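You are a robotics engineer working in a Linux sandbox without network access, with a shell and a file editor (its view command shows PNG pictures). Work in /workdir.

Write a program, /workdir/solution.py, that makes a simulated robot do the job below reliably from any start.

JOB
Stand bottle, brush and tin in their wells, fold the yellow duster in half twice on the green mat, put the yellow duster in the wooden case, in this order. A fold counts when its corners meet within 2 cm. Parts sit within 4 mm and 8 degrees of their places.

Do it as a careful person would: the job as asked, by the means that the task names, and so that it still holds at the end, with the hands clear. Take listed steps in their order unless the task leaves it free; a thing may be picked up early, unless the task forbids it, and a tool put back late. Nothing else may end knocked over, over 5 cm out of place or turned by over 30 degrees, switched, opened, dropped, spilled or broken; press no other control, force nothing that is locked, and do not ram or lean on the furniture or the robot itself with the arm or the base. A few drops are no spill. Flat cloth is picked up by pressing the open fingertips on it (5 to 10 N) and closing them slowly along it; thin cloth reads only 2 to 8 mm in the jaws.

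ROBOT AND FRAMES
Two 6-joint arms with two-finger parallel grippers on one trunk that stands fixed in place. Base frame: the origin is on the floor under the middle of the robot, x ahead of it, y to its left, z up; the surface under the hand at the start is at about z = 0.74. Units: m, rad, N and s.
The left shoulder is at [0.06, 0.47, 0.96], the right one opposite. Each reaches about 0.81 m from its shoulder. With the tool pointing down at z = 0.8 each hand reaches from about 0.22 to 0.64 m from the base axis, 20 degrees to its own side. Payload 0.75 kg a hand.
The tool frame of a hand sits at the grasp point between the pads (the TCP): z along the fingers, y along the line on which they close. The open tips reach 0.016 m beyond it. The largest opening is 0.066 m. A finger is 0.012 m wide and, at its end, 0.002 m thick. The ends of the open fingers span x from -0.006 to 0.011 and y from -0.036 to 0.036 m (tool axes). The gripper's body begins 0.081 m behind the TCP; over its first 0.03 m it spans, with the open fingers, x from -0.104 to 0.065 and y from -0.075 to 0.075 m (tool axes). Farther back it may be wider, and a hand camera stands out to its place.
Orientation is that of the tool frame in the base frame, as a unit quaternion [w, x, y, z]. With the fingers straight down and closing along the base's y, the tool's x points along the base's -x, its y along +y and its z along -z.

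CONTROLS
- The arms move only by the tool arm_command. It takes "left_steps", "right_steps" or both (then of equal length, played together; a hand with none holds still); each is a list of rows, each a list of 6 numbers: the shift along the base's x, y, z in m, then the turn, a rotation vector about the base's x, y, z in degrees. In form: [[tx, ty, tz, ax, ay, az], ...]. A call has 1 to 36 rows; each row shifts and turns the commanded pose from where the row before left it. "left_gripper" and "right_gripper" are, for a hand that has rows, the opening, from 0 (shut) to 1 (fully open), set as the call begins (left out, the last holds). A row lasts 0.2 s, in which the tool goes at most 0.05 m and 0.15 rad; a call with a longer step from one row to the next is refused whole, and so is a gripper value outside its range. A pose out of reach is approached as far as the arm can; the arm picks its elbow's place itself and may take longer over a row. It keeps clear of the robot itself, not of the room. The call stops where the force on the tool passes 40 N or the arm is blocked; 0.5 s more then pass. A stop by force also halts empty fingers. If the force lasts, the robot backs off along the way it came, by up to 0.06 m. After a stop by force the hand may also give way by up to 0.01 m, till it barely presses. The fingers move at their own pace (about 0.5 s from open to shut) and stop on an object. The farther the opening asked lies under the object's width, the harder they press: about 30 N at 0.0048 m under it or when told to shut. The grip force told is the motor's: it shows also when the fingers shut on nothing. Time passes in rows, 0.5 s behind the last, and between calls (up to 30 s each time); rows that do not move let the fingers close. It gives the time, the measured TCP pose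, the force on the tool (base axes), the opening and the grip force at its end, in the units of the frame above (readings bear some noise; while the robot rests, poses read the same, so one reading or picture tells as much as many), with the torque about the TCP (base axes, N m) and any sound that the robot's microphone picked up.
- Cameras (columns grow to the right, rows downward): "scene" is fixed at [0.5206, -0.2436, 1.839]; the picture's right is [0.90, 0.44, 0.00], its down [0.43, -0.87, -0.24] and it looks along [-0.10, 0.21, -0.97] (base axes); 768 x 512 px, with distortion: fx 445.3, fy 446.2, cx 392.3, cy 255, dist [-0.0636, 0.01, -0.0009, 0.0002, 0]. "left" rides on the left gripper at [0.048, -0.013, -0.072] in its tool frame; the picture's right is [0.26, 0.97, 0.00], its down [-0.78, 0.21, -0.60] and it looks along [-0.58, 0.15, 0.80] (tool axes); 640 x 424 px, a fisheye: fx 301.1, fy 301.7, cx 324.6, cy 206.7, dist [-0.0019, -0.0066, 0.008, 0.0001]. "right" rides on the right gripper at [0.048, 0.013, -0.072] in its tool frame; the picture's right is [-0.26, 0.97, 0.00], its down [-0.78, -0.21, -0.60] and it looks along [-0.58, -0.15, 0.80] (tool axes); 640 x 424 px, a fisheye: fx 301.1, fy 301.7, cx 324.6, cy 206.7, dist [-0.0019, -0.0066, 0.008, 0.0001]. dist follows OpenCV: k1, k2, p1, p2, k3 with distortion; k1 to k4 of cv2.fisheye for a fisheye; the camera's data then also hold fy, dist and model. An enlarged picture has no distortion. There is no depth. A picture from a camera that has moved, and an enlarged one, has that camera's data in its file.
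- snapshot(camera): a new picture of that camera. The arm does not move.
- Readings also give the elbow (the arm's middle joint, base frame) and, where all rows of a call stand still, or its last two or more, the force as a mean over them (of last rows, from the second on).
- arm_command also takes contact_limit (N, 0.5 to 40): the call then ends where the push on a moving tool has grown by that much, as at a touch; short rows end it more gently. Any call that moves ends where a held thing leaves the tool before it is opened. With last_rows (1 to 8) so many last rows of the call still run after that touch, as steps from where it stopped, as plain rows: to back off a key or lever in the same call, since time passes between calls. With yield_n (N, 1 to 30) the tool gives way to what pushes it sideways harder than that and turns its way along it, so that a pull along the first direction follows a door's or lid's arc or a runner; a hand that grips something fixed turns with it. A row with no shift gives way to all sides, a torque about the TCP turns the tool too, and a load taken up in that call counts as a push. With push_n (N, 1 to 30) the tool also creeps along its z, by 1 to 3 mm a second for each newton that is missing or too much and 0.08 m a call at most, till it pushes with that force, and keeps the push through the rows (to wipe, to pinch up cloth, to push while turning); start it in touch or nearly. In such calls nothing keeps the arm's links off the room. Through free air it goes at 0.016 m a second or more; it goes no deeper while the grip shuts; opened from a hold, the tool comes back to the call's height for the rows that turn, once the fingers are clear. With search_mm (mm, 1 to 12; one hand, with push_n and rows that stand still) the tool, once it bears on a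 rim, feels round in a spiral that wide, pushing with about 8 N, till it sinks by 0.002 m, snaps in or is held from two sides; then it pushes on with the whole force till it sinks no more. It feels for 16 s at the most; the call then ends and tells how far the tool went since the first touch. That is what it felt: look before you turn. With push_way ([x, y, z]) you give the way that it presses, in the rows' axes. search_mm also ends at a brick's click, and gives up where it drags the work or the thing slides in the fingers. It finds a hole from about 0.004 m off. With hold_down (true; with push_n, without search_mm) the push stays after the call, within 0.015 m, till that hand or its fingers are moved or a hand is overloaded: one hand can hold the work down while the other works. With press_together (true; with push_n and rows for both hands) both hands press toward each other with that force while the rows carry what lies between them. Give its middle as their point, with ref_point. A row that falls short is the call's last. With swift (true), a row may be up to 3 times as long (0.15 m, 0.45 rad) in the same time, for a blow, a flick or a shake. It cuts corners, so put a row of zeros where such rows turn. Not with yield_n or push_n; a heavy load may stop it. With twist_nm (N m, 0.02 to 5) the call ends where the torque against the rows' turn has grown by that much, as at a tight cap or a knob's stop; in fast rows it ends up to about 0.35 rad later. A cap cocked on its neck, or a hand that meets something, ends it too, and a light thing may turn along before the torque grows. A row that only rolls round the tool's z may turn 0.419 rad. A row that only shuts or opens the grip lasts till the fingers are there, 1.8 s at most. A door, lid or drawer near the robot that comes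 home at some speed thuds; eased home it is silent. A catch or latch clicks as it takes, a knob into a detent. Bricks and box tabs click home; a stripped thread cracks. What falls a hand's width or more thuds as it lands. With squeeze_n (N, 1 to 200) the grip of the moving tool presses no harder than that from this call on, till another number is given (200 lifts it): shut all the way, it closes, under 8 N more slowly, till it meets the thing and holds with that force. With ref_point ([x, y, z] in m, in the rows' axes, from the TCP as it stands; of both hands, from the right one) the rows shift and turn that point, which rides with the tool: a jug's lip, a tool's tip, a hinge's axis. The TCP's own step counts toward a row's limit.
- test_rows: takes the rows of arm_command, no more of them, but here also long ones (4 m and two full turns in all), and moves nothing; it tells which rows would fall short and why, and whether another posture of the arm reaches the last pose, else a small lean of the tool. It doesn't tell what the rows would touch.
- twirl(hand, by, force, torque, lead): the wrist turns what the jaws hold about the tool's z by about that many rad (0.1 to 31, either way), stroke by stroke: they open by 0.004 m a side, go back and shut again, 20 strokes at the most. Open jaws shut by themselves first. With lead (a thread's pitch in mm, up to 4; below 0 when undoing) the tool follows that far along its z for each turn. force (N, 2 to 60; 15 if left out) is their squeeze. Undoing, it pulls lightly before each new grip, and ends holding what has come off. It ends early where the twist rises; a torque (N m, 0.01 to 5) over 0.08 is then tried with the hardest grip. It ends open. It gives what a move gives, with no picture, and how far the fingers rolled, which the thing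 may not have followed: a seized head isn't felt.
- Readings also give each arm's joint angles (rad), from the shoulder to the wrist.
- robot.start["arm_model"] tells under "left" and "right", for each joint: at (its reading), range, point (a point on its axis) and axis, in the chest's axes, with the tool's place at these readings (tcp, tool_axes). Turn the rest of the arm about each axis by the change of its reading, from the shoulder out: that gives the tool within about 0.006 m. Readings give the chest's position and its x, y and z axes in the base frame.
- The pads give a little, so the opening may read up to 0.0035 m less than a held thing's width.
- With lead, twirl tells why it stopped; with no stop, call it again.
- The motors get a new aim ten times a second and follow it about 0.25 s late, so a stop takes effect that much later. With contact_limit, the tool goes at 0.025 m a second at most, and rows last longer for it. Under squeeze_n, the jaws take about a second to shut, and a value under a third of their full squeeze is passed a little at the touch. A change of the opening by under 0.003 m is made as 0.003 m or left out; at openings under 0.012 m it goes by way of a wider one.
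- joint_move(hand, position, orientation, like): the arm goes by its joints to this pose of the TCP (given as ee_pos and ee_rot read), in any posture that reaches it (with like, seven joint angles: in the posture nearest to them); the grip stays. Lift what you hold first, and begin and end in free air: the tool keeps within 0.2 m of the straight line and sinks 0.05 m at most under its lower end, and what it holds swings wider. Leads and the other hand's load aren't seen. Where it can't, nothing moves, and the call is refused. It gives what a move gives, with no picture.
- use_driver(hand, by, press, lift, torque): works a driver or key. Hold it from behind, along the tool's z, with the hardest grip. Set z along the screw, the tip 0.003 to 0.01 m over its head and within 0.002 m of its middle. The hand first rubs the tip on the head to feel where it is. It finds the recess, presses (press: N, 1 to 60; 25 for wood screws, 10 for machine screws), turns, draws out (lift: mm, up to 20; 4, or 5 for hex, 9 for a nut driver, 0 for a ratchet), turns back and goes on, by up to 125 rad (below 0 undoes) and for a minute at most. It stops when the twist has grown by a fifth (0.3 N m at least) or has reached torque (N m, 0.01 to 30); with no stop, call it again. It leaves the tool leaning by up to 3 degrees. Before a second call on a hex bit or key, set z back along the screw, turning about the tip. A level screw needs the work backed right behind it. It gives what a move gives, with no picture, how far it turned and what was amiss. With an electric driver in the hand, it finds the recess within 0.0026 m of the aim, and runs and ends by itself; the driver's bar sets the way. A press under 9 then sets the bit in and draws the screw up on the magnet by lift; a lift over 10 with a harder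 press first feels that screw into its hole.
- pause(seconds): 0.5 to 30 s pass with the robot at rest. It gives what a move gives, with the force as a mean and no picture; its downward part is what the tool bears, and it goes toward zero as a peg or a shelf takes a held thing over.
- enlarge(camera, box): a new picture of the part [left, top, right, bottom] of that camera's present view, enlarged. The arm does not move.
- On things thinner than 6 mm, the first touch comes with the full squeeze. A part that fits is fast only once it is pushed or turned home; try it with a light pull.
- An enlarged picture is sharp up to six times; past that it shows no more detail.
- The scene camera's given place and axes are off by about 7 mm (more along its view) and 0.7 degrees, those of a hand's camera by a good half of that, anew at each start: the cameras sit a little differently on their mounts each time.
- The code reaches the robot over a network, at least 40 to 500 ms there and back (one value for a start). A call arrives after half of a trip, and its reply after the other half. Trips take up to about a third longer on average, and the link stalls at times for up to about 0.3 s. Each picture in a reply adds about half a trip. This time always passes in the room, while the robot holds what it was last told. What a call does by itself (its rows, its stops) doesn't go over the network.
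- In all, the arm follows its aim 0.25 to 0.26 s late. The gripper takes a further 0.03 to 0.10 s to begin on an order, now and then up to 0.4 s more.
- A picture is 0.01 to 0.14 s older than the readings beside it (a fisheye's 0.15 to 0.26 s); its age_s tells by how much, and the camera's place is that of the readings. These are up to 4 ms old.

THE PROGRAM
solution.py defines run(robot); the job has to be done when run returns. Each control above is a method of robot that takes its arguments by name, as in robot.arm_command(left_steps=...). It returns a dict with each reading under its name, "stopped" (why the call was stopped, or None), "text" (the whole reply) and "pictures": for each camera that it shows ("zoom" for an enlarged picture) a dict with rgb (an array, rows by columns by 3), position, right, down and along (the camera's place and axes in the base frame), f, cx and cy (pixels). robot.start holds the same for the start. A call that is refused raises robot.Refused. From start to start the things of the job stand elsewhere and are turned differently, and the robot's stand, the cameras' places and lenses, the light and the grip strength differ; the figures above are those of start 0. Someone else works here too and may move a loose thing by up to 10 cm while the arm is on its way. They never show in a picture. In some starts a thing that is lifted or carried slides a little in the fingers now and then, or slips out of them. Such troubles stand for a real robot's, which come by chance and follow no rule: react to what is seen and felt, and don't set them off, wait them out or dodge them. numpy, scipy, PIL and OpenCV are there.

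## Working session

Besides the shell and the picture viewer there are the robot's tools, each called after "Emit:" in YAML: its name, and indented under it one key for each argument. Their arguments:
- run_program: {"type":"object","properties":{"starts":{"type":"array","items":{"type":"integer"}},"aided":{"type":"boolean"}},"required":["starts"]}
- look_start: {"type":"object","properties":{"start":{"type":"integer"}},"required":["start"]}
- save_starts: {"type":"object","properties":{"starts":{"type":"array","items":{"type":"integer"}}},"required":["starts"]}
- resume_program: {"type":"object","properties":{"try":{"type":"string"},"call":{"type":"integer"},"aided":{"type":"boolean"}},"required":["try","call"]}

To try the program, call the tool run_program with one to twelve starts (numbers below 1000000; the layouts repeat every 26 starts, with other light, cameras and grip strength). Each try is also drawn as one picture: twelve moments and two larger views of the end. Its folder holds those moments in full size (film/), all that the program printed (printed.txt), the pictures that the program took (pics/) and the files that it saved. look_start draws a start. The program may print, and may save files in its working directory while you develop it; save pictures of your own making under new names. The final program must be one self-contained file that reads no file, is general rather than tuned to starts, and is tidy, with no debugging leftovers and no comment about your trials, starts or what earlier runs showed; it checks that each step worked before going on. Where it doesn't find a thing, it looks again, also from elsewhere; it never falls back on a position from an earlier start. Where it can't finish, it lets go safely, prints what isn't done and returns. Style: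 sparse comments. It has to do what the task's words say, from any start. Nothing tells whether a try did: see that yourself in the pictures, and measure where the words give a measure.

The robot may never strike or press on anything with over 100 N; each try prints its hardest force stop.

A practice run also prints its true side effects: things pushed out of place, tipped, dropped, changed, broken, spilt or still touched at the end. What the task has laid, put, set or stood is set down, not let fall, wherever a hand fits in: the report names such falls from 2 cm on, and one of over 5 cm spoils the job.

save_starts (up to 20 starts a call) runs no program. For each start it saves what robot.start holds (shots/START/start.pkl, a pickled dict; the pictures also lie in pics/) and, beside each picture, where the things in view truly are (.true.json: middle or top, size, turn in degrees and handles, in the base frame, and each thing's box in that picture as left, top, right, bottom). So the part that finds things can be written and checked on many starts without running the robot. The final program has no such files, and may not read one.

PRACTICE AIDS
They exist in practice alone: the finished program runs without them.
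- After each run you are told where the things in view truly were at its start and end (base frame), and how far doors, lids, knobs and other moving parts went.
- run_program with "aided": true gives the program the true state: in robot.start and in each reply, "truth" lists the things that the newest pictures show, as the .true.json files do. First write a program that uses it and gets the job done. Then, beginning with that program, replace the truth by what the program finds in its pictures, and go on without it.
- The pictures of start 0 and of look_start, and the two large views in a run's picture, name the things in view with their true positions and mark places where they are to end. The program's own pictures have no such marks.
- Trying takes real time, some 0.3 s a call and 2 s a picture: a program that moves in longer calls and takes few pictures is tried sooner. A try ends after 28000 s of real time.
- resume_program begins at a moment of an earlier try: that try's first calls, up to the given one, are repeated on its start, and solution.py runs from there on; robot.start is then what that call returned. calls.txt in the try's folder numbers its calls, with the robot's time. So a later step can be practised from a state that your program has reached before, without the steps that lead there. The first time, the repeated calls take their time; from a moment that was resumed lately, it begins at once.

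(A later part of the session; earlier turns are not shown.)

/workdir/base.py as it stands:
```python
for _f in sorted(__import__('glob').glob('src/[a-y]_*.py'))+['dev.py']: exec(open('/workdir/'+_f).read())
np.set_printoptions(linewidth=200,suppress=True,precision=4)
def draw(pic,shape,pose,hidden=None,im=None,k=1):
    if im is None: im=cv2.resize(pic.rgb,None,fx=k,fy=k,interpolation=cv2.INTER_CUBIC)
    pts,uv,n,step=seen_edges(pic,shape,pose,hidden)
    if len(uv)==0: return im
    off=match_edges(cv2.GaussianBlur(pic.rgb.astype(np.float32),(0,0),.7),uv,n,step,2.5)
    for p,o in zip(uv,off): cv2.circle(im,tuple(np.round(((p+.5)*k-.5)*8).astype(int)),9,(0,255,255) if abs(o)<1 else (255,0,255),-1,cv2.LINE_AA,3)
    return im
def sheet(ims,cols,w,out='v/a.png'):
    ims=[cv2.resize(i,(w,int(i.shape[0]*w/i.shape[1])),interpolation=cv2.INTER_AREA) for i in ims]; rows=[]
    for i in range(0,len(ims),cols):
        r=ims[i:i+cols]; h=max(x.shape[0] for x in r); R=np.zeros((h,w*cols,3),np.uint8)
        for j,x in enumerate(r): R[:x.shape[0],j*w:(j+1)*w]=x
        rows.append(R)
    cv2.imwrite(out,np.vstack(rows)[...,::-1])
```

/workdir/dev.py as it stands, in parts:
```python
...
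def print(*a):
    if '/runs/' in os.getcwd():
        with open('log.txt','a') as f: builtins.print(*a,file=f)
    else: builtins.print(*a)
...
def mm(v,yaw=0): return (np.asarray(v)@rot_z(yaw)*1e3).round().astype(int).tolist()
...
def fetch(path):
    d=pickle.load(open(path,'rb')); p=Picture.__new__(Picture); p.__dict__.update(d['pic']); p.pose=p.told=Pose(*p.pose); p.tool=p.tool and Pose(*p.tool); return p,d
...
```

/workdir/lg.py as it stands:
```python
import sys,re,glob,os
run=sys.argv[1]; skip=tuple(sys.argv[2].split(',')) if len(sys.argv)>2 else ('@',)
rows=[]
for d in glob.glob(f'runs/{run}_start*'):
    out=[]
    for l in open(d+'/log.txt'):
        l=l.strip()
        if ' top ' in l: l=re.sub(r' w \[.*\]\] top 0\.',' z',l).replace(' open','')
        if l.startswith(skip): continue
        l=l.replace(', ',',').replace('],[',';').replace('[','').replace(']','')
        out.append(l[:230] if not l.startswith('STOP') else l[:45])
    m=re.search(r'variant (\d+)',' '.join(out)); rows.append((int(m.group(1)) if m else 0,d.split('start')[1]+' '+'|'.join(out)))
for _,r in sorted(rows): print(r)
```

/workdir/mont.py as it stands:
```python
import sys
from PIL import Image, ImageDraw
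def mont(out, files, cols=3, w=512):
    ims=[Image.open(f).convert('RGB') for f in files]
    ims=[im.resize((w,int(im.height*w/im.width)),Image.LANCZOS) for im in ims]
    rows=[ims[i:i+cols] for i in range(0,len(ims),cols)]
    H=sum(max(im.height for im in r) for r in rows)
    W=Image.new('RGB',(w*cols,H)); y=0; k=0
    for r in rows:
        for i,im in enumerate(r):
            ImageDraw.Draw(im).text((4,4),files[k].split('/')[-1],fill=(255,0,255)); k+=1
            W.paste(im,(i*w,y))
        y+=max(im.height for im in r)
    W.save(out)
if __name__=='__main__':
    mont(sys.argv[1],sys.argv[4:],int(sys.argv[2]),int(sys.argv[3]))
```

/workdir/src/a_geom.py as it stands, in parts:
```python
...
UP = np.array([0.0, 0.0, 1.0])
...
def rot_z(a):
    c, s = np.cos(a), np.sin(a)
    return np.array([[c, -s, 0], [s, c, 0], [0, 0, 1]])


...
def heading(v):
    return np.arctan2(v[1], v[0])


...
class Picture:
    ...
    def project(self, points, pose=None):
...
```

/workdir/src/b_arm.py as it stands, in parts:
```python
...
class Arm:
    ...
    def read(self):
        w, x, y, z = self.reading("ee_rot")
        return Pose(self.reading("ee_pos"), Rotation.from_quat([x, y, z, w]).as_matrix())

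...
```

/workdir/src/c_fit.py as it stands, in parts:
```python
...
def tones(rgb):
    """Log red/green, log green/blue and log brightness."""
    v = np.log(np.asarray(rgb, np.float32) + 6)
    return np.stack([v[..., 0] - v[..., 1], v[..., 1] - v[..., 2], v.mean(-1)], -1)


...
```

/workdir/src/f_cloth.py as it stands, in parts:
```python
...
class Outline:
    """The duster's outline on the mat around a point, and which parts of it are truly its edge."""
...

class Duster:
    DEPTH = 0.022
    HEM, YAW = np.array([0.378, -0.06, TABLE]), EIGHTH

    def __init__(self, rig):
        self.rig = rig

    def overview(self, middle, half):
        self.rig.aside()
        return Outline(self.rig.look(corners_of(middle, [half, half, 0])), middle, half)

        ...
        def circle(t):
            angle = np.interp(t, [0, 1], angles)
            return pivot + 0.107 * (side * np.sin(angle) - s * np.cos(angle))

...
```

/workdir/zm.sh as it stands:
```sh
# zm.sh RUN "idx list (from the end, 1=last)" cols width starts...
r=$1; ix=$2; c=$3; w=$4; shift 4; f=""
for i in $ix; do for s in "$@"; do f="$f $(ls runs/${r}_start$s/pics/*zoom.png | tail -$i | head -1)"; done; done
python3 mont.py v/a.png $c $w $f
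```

View /workdir/v/a.png

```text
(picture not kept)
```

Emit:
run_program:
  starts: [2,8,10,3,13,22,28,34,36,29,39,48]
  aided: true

```text
start 2: the program ran to its end; ended at 135 s after 78 calls; force stops 0; side effects: none; picture: runs/036_start2/film.png
truly, at the start (base frame, m): fluid bottle middle [0.62, 0.411, 0.782], turned -1.0 degrees; record brush middle [0.516, 0.405, 0.759], turned -2.0 degrees; putty tin middle [0.314, 0.382, 0.757], turned -145.0 degrees; yellow duster middle [0.555, -0.097, 0.74], its own corners [[0.384, 0.004, 0.741], [0.474, -0.271, 0.741], [0.717, -0.196, 0.741], [0.627, 0.078, 0.743]], 100% lying open; green mat top [0.435, 0.07, 0.74], turned 90.0 degrees; wooden case top [0.496, 0.21, 0.745], turned -90.0 degrees
truly, at the end (base frame, m): fluid bottle middle [0.62, 0.411, 0.782], turned -1.0 degrees; record brush middle [0.461, 0.499, 0.759], turned 0.0 degrees; putty tin middle [0.269, 0.403, 0.757], turned -75.0 degrees; yellow duster middle [0.38, 0.405, 0.752], its own corners [[0.444, 0.346, 0.759], [0.435, 0.322, 0.746], [0.441, 0.328, 0.746], [0.395, 0.354, 0.755]], 28% lying open; green mat top [0.435, 0.07, 0.74], turned 90.0 degrees; wooden case top [0.39, 0.379, 0.745], turned -90.0 degrees; switch spacer middle [0.475, -0.568, 0.807], turned -90.0 degrees; switch spacer middle [0.475, -0.568, 0.783], turned -90.0 degrees; green wafer middle [0.475, -0.6, 0.795], turned -90.0 degrees; switch spacer middle [0.475, -0.632, 0.807], turned -90.0 degrees; wooden case middle [0.419, 0.379, 0.755], turned -90.0 degrees; selector base middle [0.475, -0.6, 0.8], turned -90.0 degrees; scrap tray middle [0.49, -0.4, 0.752], turned -90.0 degrees; new wafer middle [0.45, -0.795, 0.765], turned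 -90.0 degrees; burnt wafer middle [0.61, -0.61, 0.743], turned -98.0 degrees; scale plate middle [0.545, -0.795, 0.764], turned -90.0 degrees

start 8: the program ran to its end; ended at 149 s after 85 calls; force stops 1, the hardest at 40 N; side effects: none; picture: runs/036_start8/film.png
truly, at the start (base frame, m): fluid bottle middle [0.702, 0.256, 0.782], turned 22.0 degrees; record brush middle [0.578, 0.409, 0.759], turned -168.0 degrees; putty tin middle [0.467, 0.426, 0.757], turned 88.0 degrees; yellow duster middle [0.501, -0.119, 0.74], its own corners [[0.337, -0.006, 0.741], [0.408, -0.287, 0.741], [0.655, -0.23, 0.741], [0.584, 0.051, 0.743]], 100% lying open; green mat top [0.435, 0.07, 0.74], turned 90.0 degrees; wooden case top [0.496, 0.21, 0.745], turned -90.0 degrees; wooden case middle [0.525, 0.21, 0.755], turned -90.0 degrees
truly, at the end (base frame, m): fluid bottle middle [0.702, 0.256, 0.782], turned 22.0 degrees; record brush middle [0.537, 0.489, 0.759], turned 178.0 degrees; putty tin middle [0.452, 0.496, 0.757], turned 36.0 degrees; yellow duster middle [0.387, 0.39, 0.759], its own corners [[0.383, 0.35, 0.746], [0.345, 0.388, 0.746], [0.328, 0.424, 0.746], [0.417, 0.338, 0.748]], 22% lying open; green mat top [0.435, 0.07, 0.74], turned 90.0 degrees; wooden case top [0.393, 0.372, 0.745], turned -91.0 degrees; green wafer middle [0.475, -0.6, 0.795], turned -90.0 degrees; switch spacer middle [0.475, -0.632, 0.807], turned -90.0 degrees; wooden case middle [0.422, 0.371, 0.755], turned -91.0 degrees; selector base middle [0.475, -0.6, 0.8], turned -90.0 degrees; scrap tray middle [0.49, -0.4, 0.752], turned -90.0 degrees; new wafer middle [0.45, -0.795, 0.765], turned -90.0 degrees; scale plate middle [0.545, -0.795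, 0.764], turned -90.0 degrees

start 10: the program ran to its end; ended at 138 s after 77 calls; force stops 0; side effects: none; picture: runs/036_start10/film.png
truly, at the start (base frame, m): fluid bottle middle [0.644, 0.43, 0.782], turned 54.0 degrees; record brush middle [0.479, 0.422, 0.759], turned 15.0 degrees; putty tin middle [0.575, 0.385, 0.757], turned -39.0 degrees; yellow duster middle [0.55, -0.104, 0.74], its own corners [[0.44, 0.063, 0.741], [0.401, -0.224, 0.741], [0.651, -0.264, 0.741], [0.691, 0.022, 0.743]], 100% lying open; green mat top [0.435, 0.07, 0.74], turned 90.0 degrees; wooden case top [0.496, 0.21, 0.745], turned -90.0 degrees; wooden case middle [0.525, 0.21, 0.755], turned -90.0 degrees
truly, at the end (base frame, m): fluid bottle middle [0.644, 0.43, 0.782], turned 54.0 degrees; record brush middle [0.446, 0.488, 0.759], turned -1.0 degrees; putty tin middle [0.55, 0.49, 0.757], turned -143.0 degrees; yellow duster middle [0.389, 0.401, 0.755], its own corners [[0.441, 0.341, 0.759], [0.439, 0.321, 0.747], [0.444, 0.315, 0.746], [0.431, 0.351, 0.753]], 27% lying open; green mat top [0.435, 0.07, 0.74], turned 90.0 degrees; wooden case top [0.391, 0.369, 0.745], turned -91.0 degrees; switch spacer middle [0.475, -0.568, 0.807], turned -90.0 degrees; switch spacer middle [0.475, -0.568, 0.783], turned -90.0 degrees; green wafer middle [0.475, -0.6, 0.795], turned -90.0 degrees; switch spacer middle [0.475, -0.632, 0.807], turned -90.0 degrees; wooden case middle [0.42, 0.368, 0.755], turned -91.0 degrees; selector base middle [0.475, -0.6, 0.8], turned -90.0 degrees; scrap tray middle [0.49, -0.4, 0.752], turned -90.0 degrees; new wafer middle [0.45, -0.795, 0.765], turned -90.0 degrees; burnt wafer middle [0.61, -0.61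, 0.743], turned -98.0 degrees; scale plate middle [0.545, -0.795, 0.764], turned -90.0 degrees

start 3: the program ran to its end; ended at 145 s after 77 calls; force stops 0; side effects: none; picture: runs/036_start3/film.png
truly, at the start (base frame, m): fluid bottle middle [0.598, 0.371, 0.782], turned 158.0 degrees; record brush middle [0.685, 0.352, 0.759], turned 141.0 degrees; putty tin middle [0.308, 0.308, 0.757], turned 151.0 degrees; yellow duster middle [0.498, -0.175, 0.74], its own corners [[0.372, -0.02, 0.741], [0.362, -0.309, 0.741], [0.615, -0.323, 0.741], [0.625, -0.035, 0.743]], 100% lying open; green mat top [0.435, 0.02, 0.74], turned 90.0 degrees; wooden case top [0.496, 0.16, 0.745], turned -90.0 degrees
truly, at the end (base frame, m): fluid bottle middle [0.587, 0.434, 0.782], turned 74.0 degrees; record brush middle [0.685, 0.352, 0.759], turned 141.0 degrees; putty tin middle [0.267, 0.321, 0.757], turned 174.0 degrees; yellow duster middle [0.364, 0.379, 0.755], its own corners [[0.301, 0.337, 0.753], [0.405, 0.279, 0.767], [0.413, 0.277, 0.774], [0.292, 0.364, 0.766]], 30% lying open; green mat top [0.435, 0.02, 0.74], turned 90.0 degrees; wooden case top [0.388, 0.377, 0.745], turned -90.0 degrees; switch spacer middle [0.475, -0.618, 0.807], turned -90.0 degrees; switch spacer middle [0.475, -0.618, 0.783], turned -90.0 degrees; green wafer middle [0.475, -0.65, 0.795], turned -90.0 degrees; wooden case middle [0.417, 0.377, 0.755], turned -90.0 degrees; switch spacer middle [0.475, -0.682, 0.807], turned -90.0 degrees; scrap tray middle [0.49, -0.45, 0.752], turned -90.0 degrees; selector base middle [0.475, -0.65, 0.8], turned -90.0 degrees; burnt wafer middle [0.61, -0.66, 0.743], turned -98.0 degrees; new wafer middle [0.45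, -0.845, 0.765], turned -90.0 degrees

start 13: the program ran to its end; ended at 177 s after 79 calls; force stops 1, the hardest at 40 N; side effects: none; picture: runs/036_start13/film.png
truly, at the start (base frame, m): fluid bottle middle [0.661, 0.303, 0.782], turned -94.0 degrees; record brush middle [0.467, 0.367, 0.759], turned -27.0 degrees; putty tin middle [0.346, 0.286, 0.757], turned -169.0 degrees; yellow duster middle [0.499, -0.167, 0.74], its own corners [[0.367, -0.018, 0.741], [0.369, -0.307, 0.741], [0.622, -0.31, 0.741], [0.62, -0.021, 0.743]], 100% lying open; green mat top [0.435, 0.02, 0.74], turned 90.0 degrees; wooden case top [0.496, 0.16, 0.745], turned -90.0 degrees; wooden case middle [0.525, 0.16, 0.755], turned -90.0 degrees
truly, at the end (base frame, m): fluid bottle middle [0.661, 0.303, 0.782], turned -94.0 degrees; putty tin middle [0.269, 0.323, 0.757], turned -53.0 degrees; yellow duster middle [0.381, 0.414, 0.759], its own corners [[0.381, 0.327, 0.752], [0.474, 0.389, 0.753], [0.448, 0.374, 0.75], [0.337, 0.356, 0.752]], 21% lying open; green mat top [0.435, 0.02, 0.74], turned 90.0 degrees; wooden case top [0.39, 0.374, 0.745], turned -90.0 degrees; switch spacer middle [0.475, -0.618, 0.807], turned -90.0 degrees; switch spacer middle [0.475, -0.618, 0.783], turned -90.0 degrees; wooden case middle [0.419, 0.374, 0.755], turned -90.0 degrees; green wafer middle [0.475, -0.65, 0.795], turned -90.0 degrees; scrap tray middle [0.49, -0.45, 0.752], turned -90.0 degrees; switch spacer middle [0.475, -0.682, 0.807], turned -90.0 degrees; selector base middle [0.475, -0.65, 0.8], turned -90.0 degrees; burnt wafer middle [0.61, -0.66, 0.743], turned -98.0 degrees; new wafer middle [0.45, -0.845, 0.765], turned -90.0 degrees

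start 22: the program ran to its end; ended at 47 s after 22 calls; force stops 0; side effects: rc cloth is still touched; picture: runs/036_start22/film.png
truly, at the start (base frame, m): fluid bottle middle [0.701, 0.239, 0.782], turned -169.0 degrees; record brush middle [0.372, 0.361, 0.759], turned 133.0 degrees; putty tin middle [0.455, 0.34, 0.757], turned 44.0 degrees; yellow duster middle [0.549, -0.145, 0.74], its own corners [[0.435, 0.018, 0.741], [0.403, -0.27, 0.741], [0.655, -0.303, 0.741], [0.686, -0.015, 0.743]], 100% lying open; green mat top [0.435, 0.02, 0.74], turned 90.0 degrees; wooden case top [0.496, 0.16, 0.745], turned -90.0 degrees; wooden case middle [0.525, 0.16, 0.755], turned -90.0 degrees
truly, at the end (base frame, m): fluid bottle middle [0.701, 0.239, 0.782], turned -169.0 degrees; record brush middle [0.306, 0.526, 0.759], turned 135.0 degrees; putty tin middle [0.425, 0.499, 0.757], turned -76.0 degrees; yellow duster middle [0.465, 0.017, 0.755], its own corners [[0.336, 0.085, 0.8], [0.53, -0.103, 0.799], [0.496, -0.137, 0.741], [0.342, 0.102, 0.741]], 52% lying open; green mat top [0.435, 0.02, 0.74], turned 90.0 degrees; wooden case top [0.395, 0.374, 0.745], turned -91.0 degrees; wooden case middle [0.424, 0.373, 0.755], turned -91.0 degrees; scrap tray middle [0.49, -0.45, 0.752], turned -90.0 degrees

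start 28: the program ran to its end; ended at 138 s after 78 calls; force stops 0; side effects: none; picture: runs/036_start28/film.png
truly, at the start (base frame, m): fluid bottle middle [0.62, 0.411, 0.782], turned -1.0 degrees; record brush middle [0.516, 0.405, 0.759], turned -2.0 degrees; putty tin middle [0.314, 0.382, 0.757], turned -145.0 degrees; yellow duster middle [0.555, -0.097, 0.74], its own corners [[0.384, 0.004, 0.741], [0.474, -0.27, 0.741], [0.717, -0.196, 0.741], [0.627, 0.078, 0.743]], 100% lying open; green mat top [0.435, 0.07, 0.74], turned 90.0 degrees; wooden case top [0.496, 0.21, 0.745], turned -90.0 degrees; wooden case middle [0.525, 0.21, 0.755], turned -90.0 degrees
truly, at the end (base frame, m): fluid bottle middle [0.62, 0.411, 0.782], turned -1.0 degrees; record brush middle [0.465, 0.499, 0.759], turned 0.0 degrees; putty tin middle [0.267, 0.398, 0.757], turned -94.0 degrees; yellow duster middle [0.375, 0.392, 0.752], its own corners [[0.441, 0.381, 0.753], [0.419, 0.29, 0.747], [0.422, 0.29, 0.746], [0.421, 0.386, 0.752]], 29% lying open; green mat top [0.435, 0.07, 0.74], turned 90.0 degrees; wooden case top [0.388, 0.379, 0.745], turned -90.0 degrees; switch spacer middle [0.475, -0.568, 0.807], turned -90.0 degrees; switch spacer middle [0.475, -0.568, 0.783], turned -90.0 degrees; green wafer middle [0.475, -0.6, 0.795], turned -90.0 degrees; switch spacer middle [0.475, -0.632, 0.807], turned -90.0 degrees; wooden case middle [0.417, 0.379, 0.755], turned -90.0 degrees; selector base middle [0.475, -0.6, 0.8], turned -90.0 degrees; scrap tray middle [0.49, -0.4, 0.752], turned -90.0 degrees; new wafer middle [0.45, -0.795, 0.765], turned -90.0 degrees; burnt wafer middle [0.61, -0.61, 0.743], turned -98.0 degrees;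 scale plate middle [0.545, -0.795, 0.764], turned -90.0 degrees

start 34: the program ran to its end; ended at 138 s after 78 calls; force stops 0; side effects: none; picture: runs/036_start34/film.png
truly, at the start (base frame, m): fluid bottle middle [0.702, 0.256, 0.782], turned 22.0 degrees; record brush middle [0.578, 0.409, 0.759], turned -168.0 degrees; putty tin middle [0.467, 0.426, 0.757], turned 88.0 degrees; yellow duster middle [0.501, -0.119, 0.74], its own corners [[0.337, -0.006, 0.741], [0.408, -0.287, 0.741], [0.655, -0.23, 0.741], [0.584, 0.051, 0.743]], 100% lying open; green mat top [0.435, 0.07, 0.74], turned 90.0 degrees; wooden case top [0.496, 0.21, 0.745], turned -90.0 degrees; wooden case middle [0.525, 0.21, 0.755], turned -90.0 degrees
truly, at the end (base frame, m): fluid bottle middle [0.702, 0.256, 0.782], turned 22.0 degrees; record brush middle [0.535, 0.49, 0.759], turned 178.0 degrees; putty tin middle [0.447, 0.497, 0.757], turned 24.0 degrees; yellow duster middle [0.39, 0.396, 0.759], its own corners [[0.469, 0.346, 0.746], [0.459, 0.345, 0.746], [0.464, 0.355, 0.746], [0.442, 0.345, 0.77]], 20% lying open; green mat top [0.435, 0.07, 0.74], turned 90.0 degrees; wooden case top [0.394, 0.374, 0.745], turned -92.0 degrees; switch spacer middle [0.475, -0.568, 0.807], turned -90.0 degrees; switch spacer middle [0.475, -0.568, 0.783], turned -90.0 degrees; green wafer middle [0.475, -0.6, 0.795], turned -90.0 degrees; wooden case middle [0.423, 0.373, 0.755], turned -92.0 degrees; selector base middle [0.475, -0.6, 0.8], turned -90.0 degrees; scrap tray middle [0.49, -0.4, 0.752], turned -90.0 degrees; new wafer middle [0.45, -0.795, 0.765], turned -90.0 degrees; burnt wafer middle [0.61, -0.61, 0.743], turned -98.0 degrees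; scale plate middle [0.545, -0.795, 0.764], turned -90.0 degrees

start 36: the program ran to its end; ended at 151 s after 78 calls; force stops 2, the hardest at 46 N; side effects: none; picture: runs/036_start36/film.png
truly, at the start (base frame, m): fluid bottle middle [0.644, 0.43, 0.782], turned 54.0 degrees; record brush middle [0.479, 0.422, 0.759], turned 15.0 degrees; putty tin middle [0.575, 0.385, 0.757], turned -39.0 degrees; yellow duster middle [0.55, -0.104, 0.74], its own corners [[0.44, 0.063, 0.741], [0.401, -0.224, 0.741], [0.651, -0.264, 0.741], [0.691, 0.022, 0.743]], 100% lying open; green mat top [0.435, 0.07, 0.74], turned 90.0 degrees; wooden case top [0.496, 0.21, 0.745], turned -90.0 degrees; wooden case middle [0.525, 0.21, 0.755], turned -90.0 degrees
truly, at the end (base frame, m): fluid bottle middle [0.644, 0.43, 0.782], turned 54.0 degrees; record brush middle [0.446, 0.488, 0.759], turned -1.0 degrees; putty tin middle [0.55, 0.491, 0.757], turned -143.0 degrees; yellow duster middle [0.386, 0.395, 0.759], its own corners [[0.462, 0.344, 0.769], [0.368, 0.354, 0.746], [0.447, 0.289, 0.749], [0.307, 0.473, 0.772]], 27% lying open; green mat top [0.435, 0.07, 0.74], turned 90.0 degrees; wooden case top [0.389, 0.37, 0.745], turned -91.0 degrees; switch spacer middle [0.475, -0.568, 0.807], turned -90.0 degrees; switch spacer middle [0.475, -0.568, 0.783], turned -90.0 degrees; green wafer middle [0.475, -0.6, 0.795], turned -90.0 degrees; wooden case middle [0.418, 0.369, 0.755], turned -91.0 degrees; selector base middle [0.475, -0.6, 0.8], turned -90.0 degrees; scrap tray middle [0.49, -0.4, 0.752], turned -90.0 degrees; new wafer middle [0.45, -0.795, 0.765], turned -90.0 degrees; burnt wafer middle [0.61, -0.61, 0.743], turned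 -98.0 degrees; scale plate middle [0.545, -0.795, 0.764], turned -90.0 degrees

start 29: the program ran to its end; ended at 41 s after 18 calls; force stops 0; side effects: rc cloth is still touched; picture: runs/036_start29/film.png
truly, at the start (base frame, m): fluid bottle middle [0.598, 0.371, 0.782], turned 158.0 degrees; record brush middle [0.685, 0.352, 0.759], turned 141.0 degrees; putty tin middle [0.308, 0.308, 0.757], turned 151.0 degrees; yellow duster middle [0.498, -0.175, 0.74], its own corners [[0.372, -0.02, 0.741], [0.362, -0.309, 0.741], [0.615, -0.323, 0.741], [0.625, -0.035, 0.743]], 100% lying open; green mat top [0.435, 0.02, 0.74], turned 90.0 degrees; wooden case top [0.496, 0.16, 0.745], turned -90.0 degrees
truly, at the end (base frame, m): fluid bottle middle [0.591, 0.422, 0.782], turned 95.0 degrees; record brush middle [0.685, 0.352, 0.759], turned 141.0 degrees; putty tin middle [0.264, 0.324, 0.757], turned -167.0 degrees; yellow duster middle [0.365, -0.069, 0.895], its own corners [[0.252, 0.008, 1.009], [0.447, -0.184, 1.006], [0.431, -0.183, 0.764], [0.283, 0.058, 0.8]], 17% lying open; green mat top [0.435, 0.02, 0.74], turned 90.0 degrees; wooden case top [0.385, 0.375, 0.745], turned -90.0 degrees; scrap tray middle [0.49, -0.45, 0.752], turned -90.0 degrees

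start 39: the program ran to its end; ended at 137 s after 79 calls; force stops 1, the hardest at 40 N; side effects: none; picture: runs/036_start39/film.png
truly, at the start (base frame, m): fluid bottle middle [0.661, 0.303, 0.782], turned -94.0 degrees; record brush middle [0.467, 0.367, 0.759], turned -27.0 degrees; putty tin middle [0.346, 0.286, 0.757], turned -169.0 degrees; yellow duster middle [0.499, -0.167, 0.74], its own corners [[0.367, -0.018, 0.741], [0.369, -0.307, 0.741], [0.622, -0.31, 0.741], [0.62, -0.021, 0.743]], 100% lying open; green mat top [0.435, 0.02, 0.74], turned 90.0 degrees; wooden case top [0.496, 0.16, 0.745], turned -90.0 degrees; wooden case middle [0.525, 0.16, 0.755], turned -90.0 degrees
truly, at the end (base frame, m): fluid bottle middle [0.661, 0.303, 0.782], turned -94.0 degrees; record brush middle [0.406, 0.512, 0.759], turned -22.0 degrees; putty tin middle [0.269, 0.323, 0.757], turned -54.0 degrees; yellow duster middle [0.379, 0.391, 0.757], its own corners [[0.461, 0.34, 0.748], [0.455, 0.34, 0.747], [0.454, 0.332, 0.746], [0.404, 0.344, 0.761]], 21% lying open; green mat top [0.435, 0.02, 0.74], turned 90.0 degrees; wooden case top [0.39, 0.375, 0.745], turned -90.0 degrees; switch spacer middle [0.475, -0.618, 0.807], turned -90.0 degrees; switch spacer middle [0.475, -0.618, 0.783], turned -90.0 degrees; wooden case middle [0.419, 0.375, 0.755], turned -90.0 degrees; green wafer middle [0.475, -0.65, 0.795], turned -90.0 degrees; switch spacer middle [0.475, -0.682, 0.807], turned -90.0 degrees; scrap tray middle [0.49, -0.45, 0.752], turned -90.0 degrees; selector base middle [0.475, -0.65, 0.8], turned -90.0 degrees; burnt wafer middle [0.61, -0.66, 0.743], turned -98.0 degrees; new wafer middle [0.45, -0.845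, 0.765], turned -90.0 degrees

start 48: the program ran to its end; ended at 129 s after 77 calls; force stops 0; side effects: none; picture: runs/036_start48/film.png
truly, at the start (base frame, m): fluid bottle middle [0.701, 0.239, 0.782], turned -169.0 degrees; record brush middle [0.372, 0.361, 0.759], turned 133.0 degrees; putty tin middle [0.455, 0.34, 0.757], turned 44.0 degrees; yellow duster middle [0.549, -0.145, 0.74], its own corners [[0.435, 0.018, 0.741], [0.403, -0.27, 0.741], [0.655, -0.303, 0.741], [0.686, -0.015, 0.743]], 100% lying open; green mat top [0.435, 0.02, 0.74], turned 90.0 degrees; wooden case top [0.496, 0.16, 0.745], turned -90.0 degrees; wooden case middle [0.525, 0.16, 0.755], turned -90.0 degrees
truly, at the end (base frame, m): fluid bottle middle [0.701, 0.239, 0.782], turned -169.0 degrees; record brush middle [0.312, 0.522, 0.759], turned 118.0 degrees; putty tin middle [0.417, 0.498, 0.757], turned -50.0 degrees; yellow duster middle [0.388, 0.398, 0.753], its own corners [[0.454, 0.384, 0.753], [0.443, 0.304, 0.746], [0.452, 0.306, 0.746], [0.421, 0.386, 0.765]], 29% lying open; green mat top [0.435, 0.02, 0.74], turned 90.0 degrees; wooden case top [0.389, 0.373, 0.745], turned -91.0 degrees; switch spacer middle [0.475, -0.618, 0.807], turned -90.0 degrees; switch spacer middle [0.475, -0.618, 0.783], turned -90.0 degrees; wooden case middle [0.418, 0.373, 0.755], turned -91.0 degrees; green wafer middle [0.475, -0.65, 0.795], turned -90.0 degrees; scrap tray middle [0.49, -0.45, 0.752], turned -90.0 degrees; switch spacer middle [0.475, -0.682, 0.807], turned -90.0 degrees; selector base middle [0.475, -0.65, 0.8], turned -90.0 degrees; burnt wafer middle [0.61, -0.66, 0.743], turned -98.0 degrees; new wafer middle [0.45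, -0.845, 0.765], turned -90.0 degrees
```

```bash
cd /workdir && python3 lg.py 036; bash zm.sh 036 "1" 6 260 2 3 28 29 8 13 34 39 10 22 36 48
```

```text
2 variant 0|scoop '1:1.9','-1:1.5'|below -1,-2,-1;-3,1,-1 prior 1,149,1 -6,-141,1|e1 4,2,3;-4,12,0|scoop '1:1.7'|held -40,24,40;-39,25,36;-8,-6,0 max 47/61|held -32,20,38;-32,21,34;1,-13,0 max 47/60|e2 -6,5,25;-48,6,12;0,-12,0 max 51/53|scoop '3:1.7'|up 11,6,15;-16,47,7;-10,-3,0 max 50/51|in 2,19,14;-46,26,8;-6,-6,0 max 53/53|w 0.0017|CASE 3,18,13;-46,26,9;-6,-6,0 max 53/54
8 variant 1|STOP row 1 (right hand): the force on the too|scoop '-1:4.0','-3:9.4'|scoop '-3:7.4'|below -3,-1,-1;-2,0,-1 prior 7,145,1 2,-144,1|e1 2,2,2;-5,11,2|scoop '1:1.7'|held -41,25,44;-43,26,39;-11,-10,0 max 50/65|held -34,22,41;-35,23,36;-10,-11,0 max 42/58|e2 -54,-67,12;55,-83,0;-10,-15,0 max 110/111|scoop '4:4.8'|up -73,-23,12;-18,-81,1;-16,-6,0 max 83/83|in 55,-74,3;90,-87,2;17,-36,1 max 125/125|w 0.0045|CASE 55,-74,0;89,-86,2;17,-36,0 max 124/124
10 variant 2|scoop '1:1.9','-0:2.2'|below 9,-2,-1;13,3,-1 prior 3,148,1 -15,-140,1|e1 2,-1,5;5,7,3|scoop '0:1.6'|held -41,27,38;-40,27,37;-5,-2,0 max 49/62|held -30,28,39;-29,29,37;-5,-2,0 max 41/57|e2 -18,13,34;-23,15,22;-5,-2,0 max 27/41|scoop '3:2.2'|up -8,16,29;-10,24,18;-3,3,0 max 26/34|in -3,26,13;-13,36,6;-5,6,1 max 38/39|w 0.0022|CASE -3,26,13;-13,36,7;-5,6,1 max 38/39
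3 variant 3|scoop '-1:2.0','-0:2.3'|below 2,-1,-1;4,0,-1 prior 23,156,1 -14,-131,1|e1 -3,-8,9;4,2,2|scoop '7:0.0'|held -267,-22,8;-289,-2,0;3,9,2 max 292/292|held -266,-22,8;-288,-1,0;3,9,2 max 291/291|e2 -271,-25,7;-289,-3,0;9,7,1 max 299/299|scoop '1:2.0'|up -158,199,8;-162,233,0;3,12,1 max 284/284|in -107,63,-25;-119,88,-10;-7,3,-8 max 148/148|w 0.0017|CASE -112,60,-21;-121,87,-8;-8,2,-7 max 149/149
13 variant 4|STOP row 1 (right hand): the force on the too|scoop '1:1.7','0:2.1'|below 2,-2,-1;6,0,-1 prior -11,137,1 6,-151,1|e1 0,-4,2;12,5,1|scoop '-1:1.7'|held -41,26,39;-39,27,38;-2,4,2 max 49/63|held -29,25,40;-29,25,39;-3,2,2 max 38/55|e2 -17,21,37;-28,10,21;-2,2,2 max 30/46|scoop '3:1.9'|up 22,23,19;-32,21,21;1,1,1 max 54/54|in -63,-49,3;-110,-17,0;26,15,3 max 140/140|w 0.0019|CASE -67,-47,2;-111,-18,2;26,15,3 max 141/141
22 variant 5|scoop '2:1.9','-0:1.6'|EXC Trouble('the duster is not in sight') ('first_fold',906),('find_corner',844),('__init__',813)
28 variant 6|scoop '1:2.2','-2:1.6'|below 0,-1,-1;-1,1,-1 prior 20,153,1 -2,-136,1|e1 -6,0,3;0,6,3|scoop '0:1.8'|held -42,24,44;-48,15,37;-7,-7,0 max 50/66|held -36,21,44;-41,12,37;-7,-7,0 max 43/61|e2 -13,3,26;-40,0,28;-7,-7,0 max 40/49|scoop '3:4.2'|up 23,24,2;17,38,13;-9,1,0 max 45/47|in 22,91,8;1,96,6;-3,0,1 max 96/96|w 0.0024|CASE 19,91,7;-1,96,6;-3,0,1 max 96/96
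34 variant 7|scoop '-1:2.2','-2:2.0'|below -5,0,-1;-1,1,-1 prior 20,149,1 -9,-139,1|e1 -2,3,5;-4,11,1|scoop '2:2.0'|held -16,40,49;-19,42,41;-10,-3,1 max 46/65|held -4,39,51;-7,42,43;-11,-4,1 max 46/67|e2 17,5,7;1,31,25;-11,-4,1 max 36/44|scoop '4:4.3'|up 23,-12,0;25,12,19;-14,6,0 max 41/44|in 4,-7,0;-23,-9,24;-6,-9,0 max 27/36|w 0.0022|CASE 5,-9,0;-22,-10,24;-5,-10,0 max 27/36
36 variant 8|scoop '-1:2.0','0:2.3'|below 4,0,-1;12,2,-1 prior 32,158,1 -17,-127,1|e1 -2,1,12;0,18,3|STOP row 1 (right hand): the force on the too|scoop '3:2.0'|held -19,8,40;-176,135,0;-123,15,0 max 221/221|STOP row 5 (right hand): the force on the too|held -15,-4,10;-170,133,0;-123,14,0 max 216/216|e2 -4,-9,18;-174,132,0;-122,13,0 max 221/221|scoop '1:3.1'|up 5,23,7;22,218,43;-57,116,0 max 219/223|in 15,51,12;-131,181,13;-77,67,-8 max 223/224|w 0.0031|CASE 15,55,20;-140,184,23;-79,65,-3 max 231/232
29 variant 9|scoop '-1:1.7','0:1.7'|EXC Trouble('the duster slipped out of a hand') ('run',1048),('first_fold',897),('carry_hem',868)
39 variant 10|STOP row 1 (right hand): the force on the too|scoop '1:1.9','1:1.5'|below 2,-1,-1;6,0,-1 prior 7,149,1 -4,-139,1|e1 0,4,14;-8,21,0|scoop '-1:2.1'|held -28,24,50;-40,36,41;-21,-13,0 max 54/68|held -18,22,49;-29,33,41;-22,-14,0 max 48/63|e2 11,-2,12;-33,17,10;-21,-13,0 max 49/49|scoop '2:6.3'|up 34,5,2;-5,43,13;-21,6,0 max 55/56|in 7,8,2;-51,12,16;1,9,1 max 58/60|w 0.0023|CASE 7,8,2;-50,12,15;1,8,1 max 57/59
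48 variant 11|scoop '-0:3.8','-0:2.2'|below -2,2,-1;1,3,-1 prior 13,148,1 -13,-140,1|e1 3,3,1;-9,14,0|scoop '-2:2.0'|held -42,27,40;-41,27,37;-10,-9,0 max 50/64|held -34,24,41;-34,25,38;-8,-12,0 max 45/61|e2 -17,16,31;-38,24,21;-7,-11,0 max 47/51|scoop '3:2.7'|up 23,21,6;16,52,29;-13,2,0 max 58/65|in 3,78,9;-31,81,21;-9,-2,0 max 87/89|w 0.0025|CASE 2,78,7;-31,80,19;-9,-2,0 max 86/88
```

View /workdir/v/a.png

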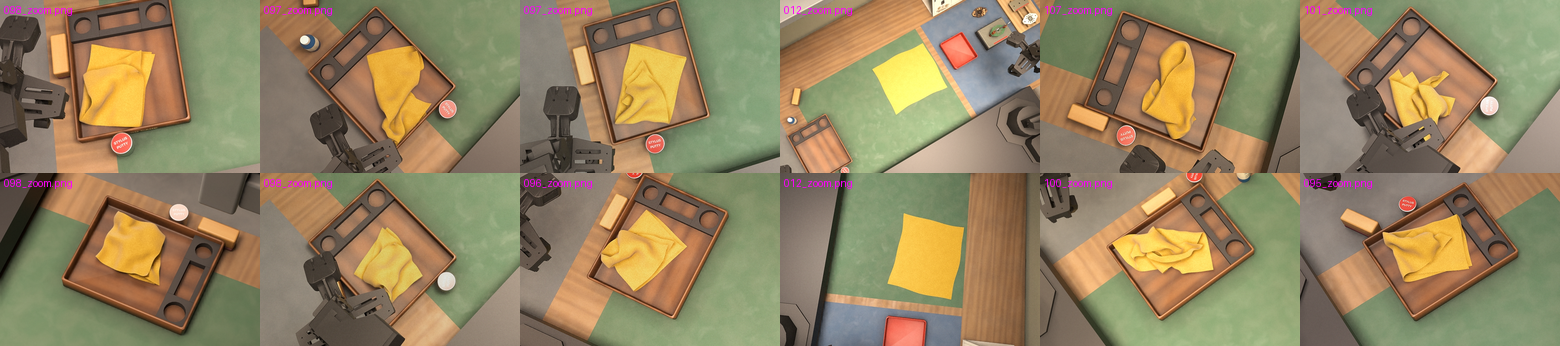

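```bash
cd /workdir && ls runs/036_start2/pics/*.png | tr '\n' ' '; cat > show.py <<'EOF'
import sys; exec(open('base.py').read())
run=sys.argv[1]; names=sys.argv[2].split(','); w=int(sys.argv[3]); ims=[]
for n in names:
    for s in sys.argv[4:]:
        try:
            p,d=fetch(f'runs/{run}_start{s}/{n}.pkl'); im=((p.rgb/255.)**.8*255).astype(np.uint8)
            if 'true' in d:
                for k,c in zip(d['true'],[(255,0,0),(0,0,255),(0,255,255),(255,0,255)]): cv2.circle(im,tuple(p.project(k).round().astype(int).tolist()),3,c,-1)
        except FileNotFoundError: im=np.zeros((424,640,3),np.uint8)
        cv2.putText(im,s+n,(5,20),0,.7,(255,255,255),2); ims.append(im)
sheet(ims,len(sys.argv)-4,w)
EOF
python3 show.py 036 w1,o1 400 2 10 28 48; cp v/a.png v/b.png; bash zm.sh 036 "6" 4 400 2 10 28 48; python3 -c "
import cv2,numpy as np; cv2.imwrite('v/a.png',np.vstack([cv2.imread('v/b.png'),cv2.imread('v/a.png')]))"
```

```text
runs/036_start2/pics/000_left.png runs/036_start2/pics/000_right.png runs/036_start2/pics/000_scene.png runs/036_start2/pics/012_zoom.png runs/036_start2/pics/015_left.png runs/036_start2/pics/016_right.png runs/036_start2/pics/030_left.png runs/036_start2/pics/031_right.png runs/036_start2/pics/032_zoom.png runs/036_start2/pics/040_zoom.png runs/036_start2/pics/041_left.png runs/036_start2/pics/042_right.png runs/036_start2/pics/045_zoom.png runs/036_start2/pics/048_right.png runs/036_start2/pics/063_zoom.png runs/036_start2/pics/064_left.png runs/036_start2/pics/065_right.png runs/036_start2/pics/068_zoom.png runs/036_start2/pics/069_left.png runs/036_start2/pics/070_right.png runs/036_start2/pics/076_zoom.png runs/036_start2/pics/077_zoom.png runs/036_start2/pics/078_left.png runs/036_start2/pics/080_left.png runs/036_start2/pics/089_zoom.png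 runs/036_start2/pics/093_zoom.png runs/036_start2/pics/097_zoom.png runs/036_start2/pics/098_zoom.png 
```

View /workdir/v/a.png

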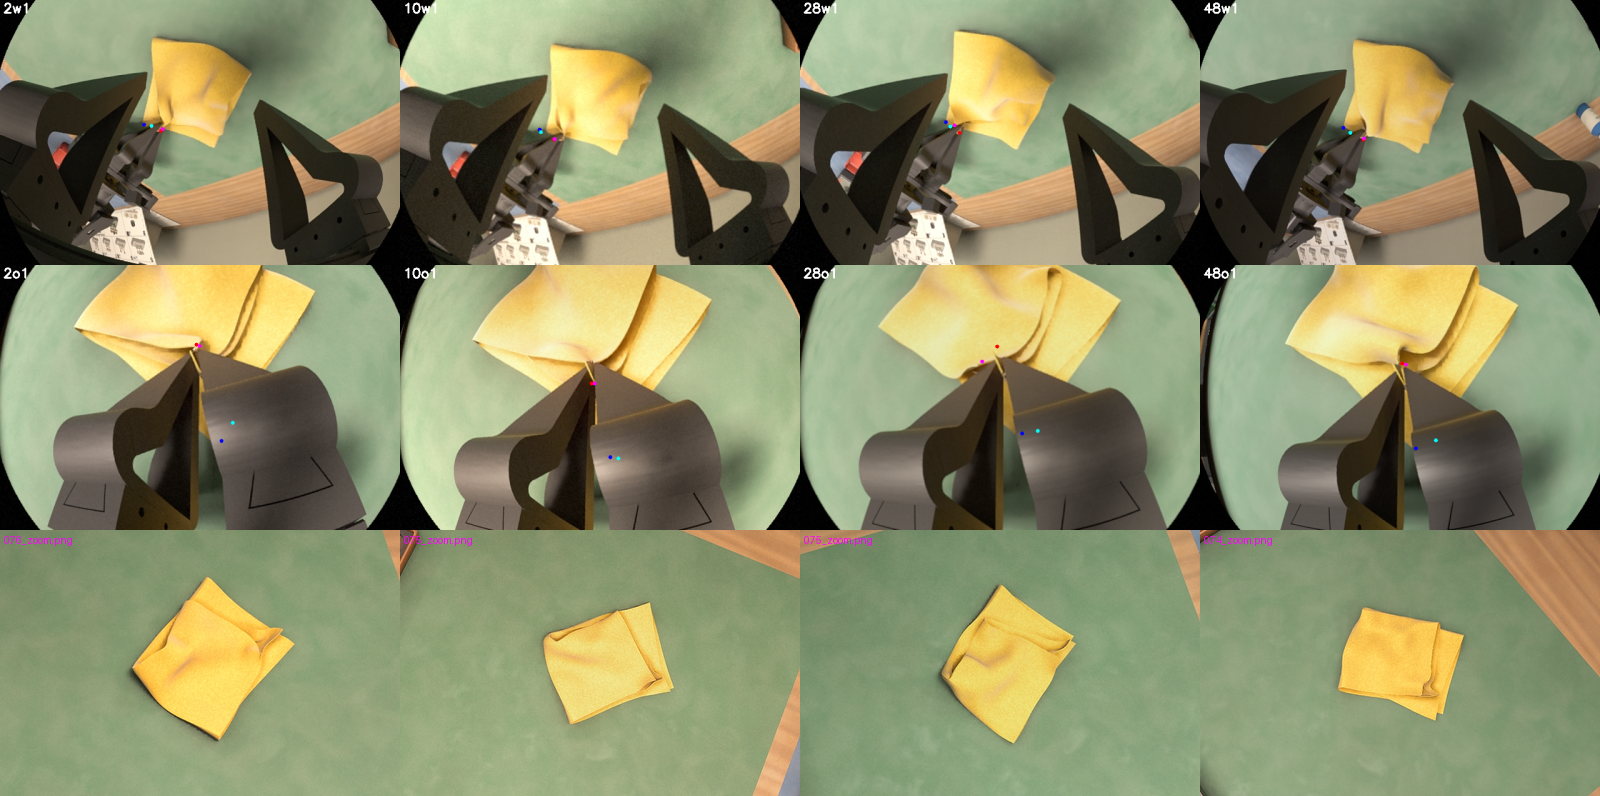

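```bash
cd /workdir && python3 - <<'EOF'
s=open('src/f_cloth.py').read()
s=s.replace('''

class Duster:''','''
    def square(self, near, ways, span=(0.015, 0.1), reach=0.03):
        """Where two edges meet that run from about near along the two ways, and how far they are turned."""
        points = self.points[self.sure]
        corner, turn = near, 0.0
        for width in (reach, 0.012, 0.006, 0.004):
            a, b = (rot_z(turn) @ way for way in ways)
            rows, gaps = [], []
            for k, (along, across) in enumerate([(a, b), (b, a)]):
                run, off = (points - corner) @ along, (points - corner) @ across
                on = (run > span[0]) & (run < span[1]) & (np.abs(off) < width)
                if on.sum() < 12:
                    return None, 0.0
                on &= np.abs(off - np.median(off[on])) < 0.008
                lever = run[on] * (np.cross(UP, along) @ across)
                rows.append(np.c_[np.tile(np.eye(2)[k], (on.sum(), 1)), lever])
                gaps.append(off[on])
            x = np.linalg.lstsq(np.vstack(rows + [[0, 0, 0.05]]), np.concatenate(gaps + [[0]]), rcond=None)[0]
            corner, turn = corner + x[0] * b + x[1] * a, turn + x[2]
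        return corner, turn

    def edge(self, near, out, half=0.01, reach=0.04):
        """How far beyond near the edge that faces out lies."""
        offsets = self.points[self.sure] - near
        on = (np.abs(offsets @ np.cross(UP, out)) < half) & (np.abs(offsets @ out) < reach)
        return np.median(offsets[on] @ out) if on.sum() > 5 else None


class Duster:''')
open('src/f_cloth.py','w').write(s)
EOF
cat > t1.py <<'EOF'
exec(open('base.py').read())
ims=[]
for st in (2,8,10,13,28,34,39,48):
  for n in ('o0','o1','w0','w1'):
    p,d=fetch(f'runs/036_start{st}/{n}.pkl'); s,v,T,k=d['s'],d['v'],d['target'],d['true']; y=heading(s)
    o=Outline(p,T+(v-s)*.06,.16); c,t=o.square(T,(-s,v))
    f=o.edge(k[2]-s*.135+v*.025,-s)
    print(st,n,'corner',None if c is None else mm(c-k[2],y)[:2],round(np.degrees(t),1),'B',mm(k[1]-k[2],y)[:2],'target',mm(T-k[2],y)[:2],'tip',mm(d['tip']-k[2],y)[:2],'fold',f and round(f*1e3))
    if n in('o1','w1'):
        im=o.view.rgb.copy()
        for q,su in zip(o.points,o.sure): im[tuple(((q[:2]-o.view.low)/.001).round().astype(int))]=(255,0,0) if su else (0,0,255)
        ims.append(im)
import glob
for f in sorted(glob.glob('runs/036_start22/pics/0[23]*t.png')):
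    im=cv2.imread(f)[...,::-1]; print(f,tones(im[60,250:400:50]),tones(im[100,500])); ims.append(im)
sheet(ims,8,200)
EOF
python3 t1.py
```

```text
2 o0 corner None 0.0 B [-8, -6] target [6, -2] tip [-39, 23] fold 30
2 o1 corner None 0.0 B [1, -13] target [3, -2] tip [-32, 19] fold 31
2 w0 corner [-3, -11] -6.6 B [-8, -6] target [6, -2] tip [-39, 23] fold 16
2 w1 corner [-3, -17] -6.9 B [1, -13] target [3, -2] tip [-32, 19] fold 10
8 o0 corner None 0.0 B [-11, -10] target [5, 2] tip [-39, 23] fold 24
8 o1 corner [4, 14] -0.6 B [-10, -11] target [5, 2] tip [-32, 20] fold 27
8 w0 corner None 0.0 B [-11, -10] target [5, 2] tip [-39, 23] fold 19
8 w1 corner None 0.0 B [-10, -11] target [5, 2] tip [-32, 20] fold 13
10 o0 corner None 0.0 B [-5, -2] target [1, 14] tip [-44, 34] fold 37
10 o1 corner None 0.0 B [-5, -2] target [1, 14] tip [-34, 36] fold 36
10 w0 corner [-4, 7] -5.5 B [-5, -2] target [1, 14] tip [-44, 34] fold 16
10 w1 corner [-2, 8] -4.5 B [-5, -2] target [1, 14] tip [-34, 36] fold 11
13 o0 corner None 0.0 B [-2, 4] target [7, 10] tip [-41, 31] fold 29
13 o1 corner None 0.0 B [-3, 2] target [6, 9] tip [-30, 30] fold 29
13 w0 corner [-2, 3] -6.5 B [-2, 4] target [7, 10] tip [-41, 31] fold 16
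13 w1 corner [-1, 2] -5.6 B [-3, 2] target [6, 9] tip [-30, 30] fold 8
28 o0 corner None 0.0 B [-7, -7] target [2, 0] tip [-40, 22] fold 28
28 o1 corner None 0.0 B [-7, -7] target [2, 0] tip [-33, 19] fold 30
28 w0 corner [-3, -8] -5.1 B [-7, -7] target [2, 0] tip [-40, 22] fold 22
28 w1 corner [-4, -9] -6.4 B [-7, -7] target [2, 0] tip [-33, 19] fold 16
34 o0 corner None 0.0 B [-10, -3] target [24, 17] tip [-22, 40] fold 18
34 o1 corner None 0.0 B [-11, -4] target [24, 17] tip [-11, 40] fold 12
34 w0 corner None 0.0 B [-10, -3] target [24, 17] tip [-22, 40] fold -4
34 w1 corner [25, 13] 2.3 B [-11, -4] target [24, 17] tip [-11, 40] fold -7
39 o0 corner None 0.0 B [-21, -13] target [12, 14] tip [-35, 38] fold -12
39 o1 corner None 0.0 B [-22, -14] target [12, 14] tip [-24, 36] fold -12
39 w0 corner None 0.0 B [-21, -13] target [12, 14] tip [-35, 38] fold 7
39 w1 corner None 0.0 B [-22, -14] target [12, 14] tip [-24, 36] fold 3
48 o0 corner [2, 30] -0.2 B [-10, -9] target [2, 4] tip [-41, 25] fold 27
48 o1 corner [2, -2] -0.2 B [-8, -12] target [2, 4] tip [-34, 23] fold 27
48 w0 corner [-7, -9] -5.7 B [-10, -9] target [2, 4] tip [-41, 25] fold 19
48 w1 corner [-8, -11] -6.3 B [-8, -12] target [2, 4] tip [-34, 23] fold 13
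runs/036_start22/pics/029_left.png [[-0.1431  0.2776  4.9657]
 [-0.1087  0.2697  4.9798]
 [-0.1123  0.2712  4.9473]] [-0.1317  0.292   4.8957]
```

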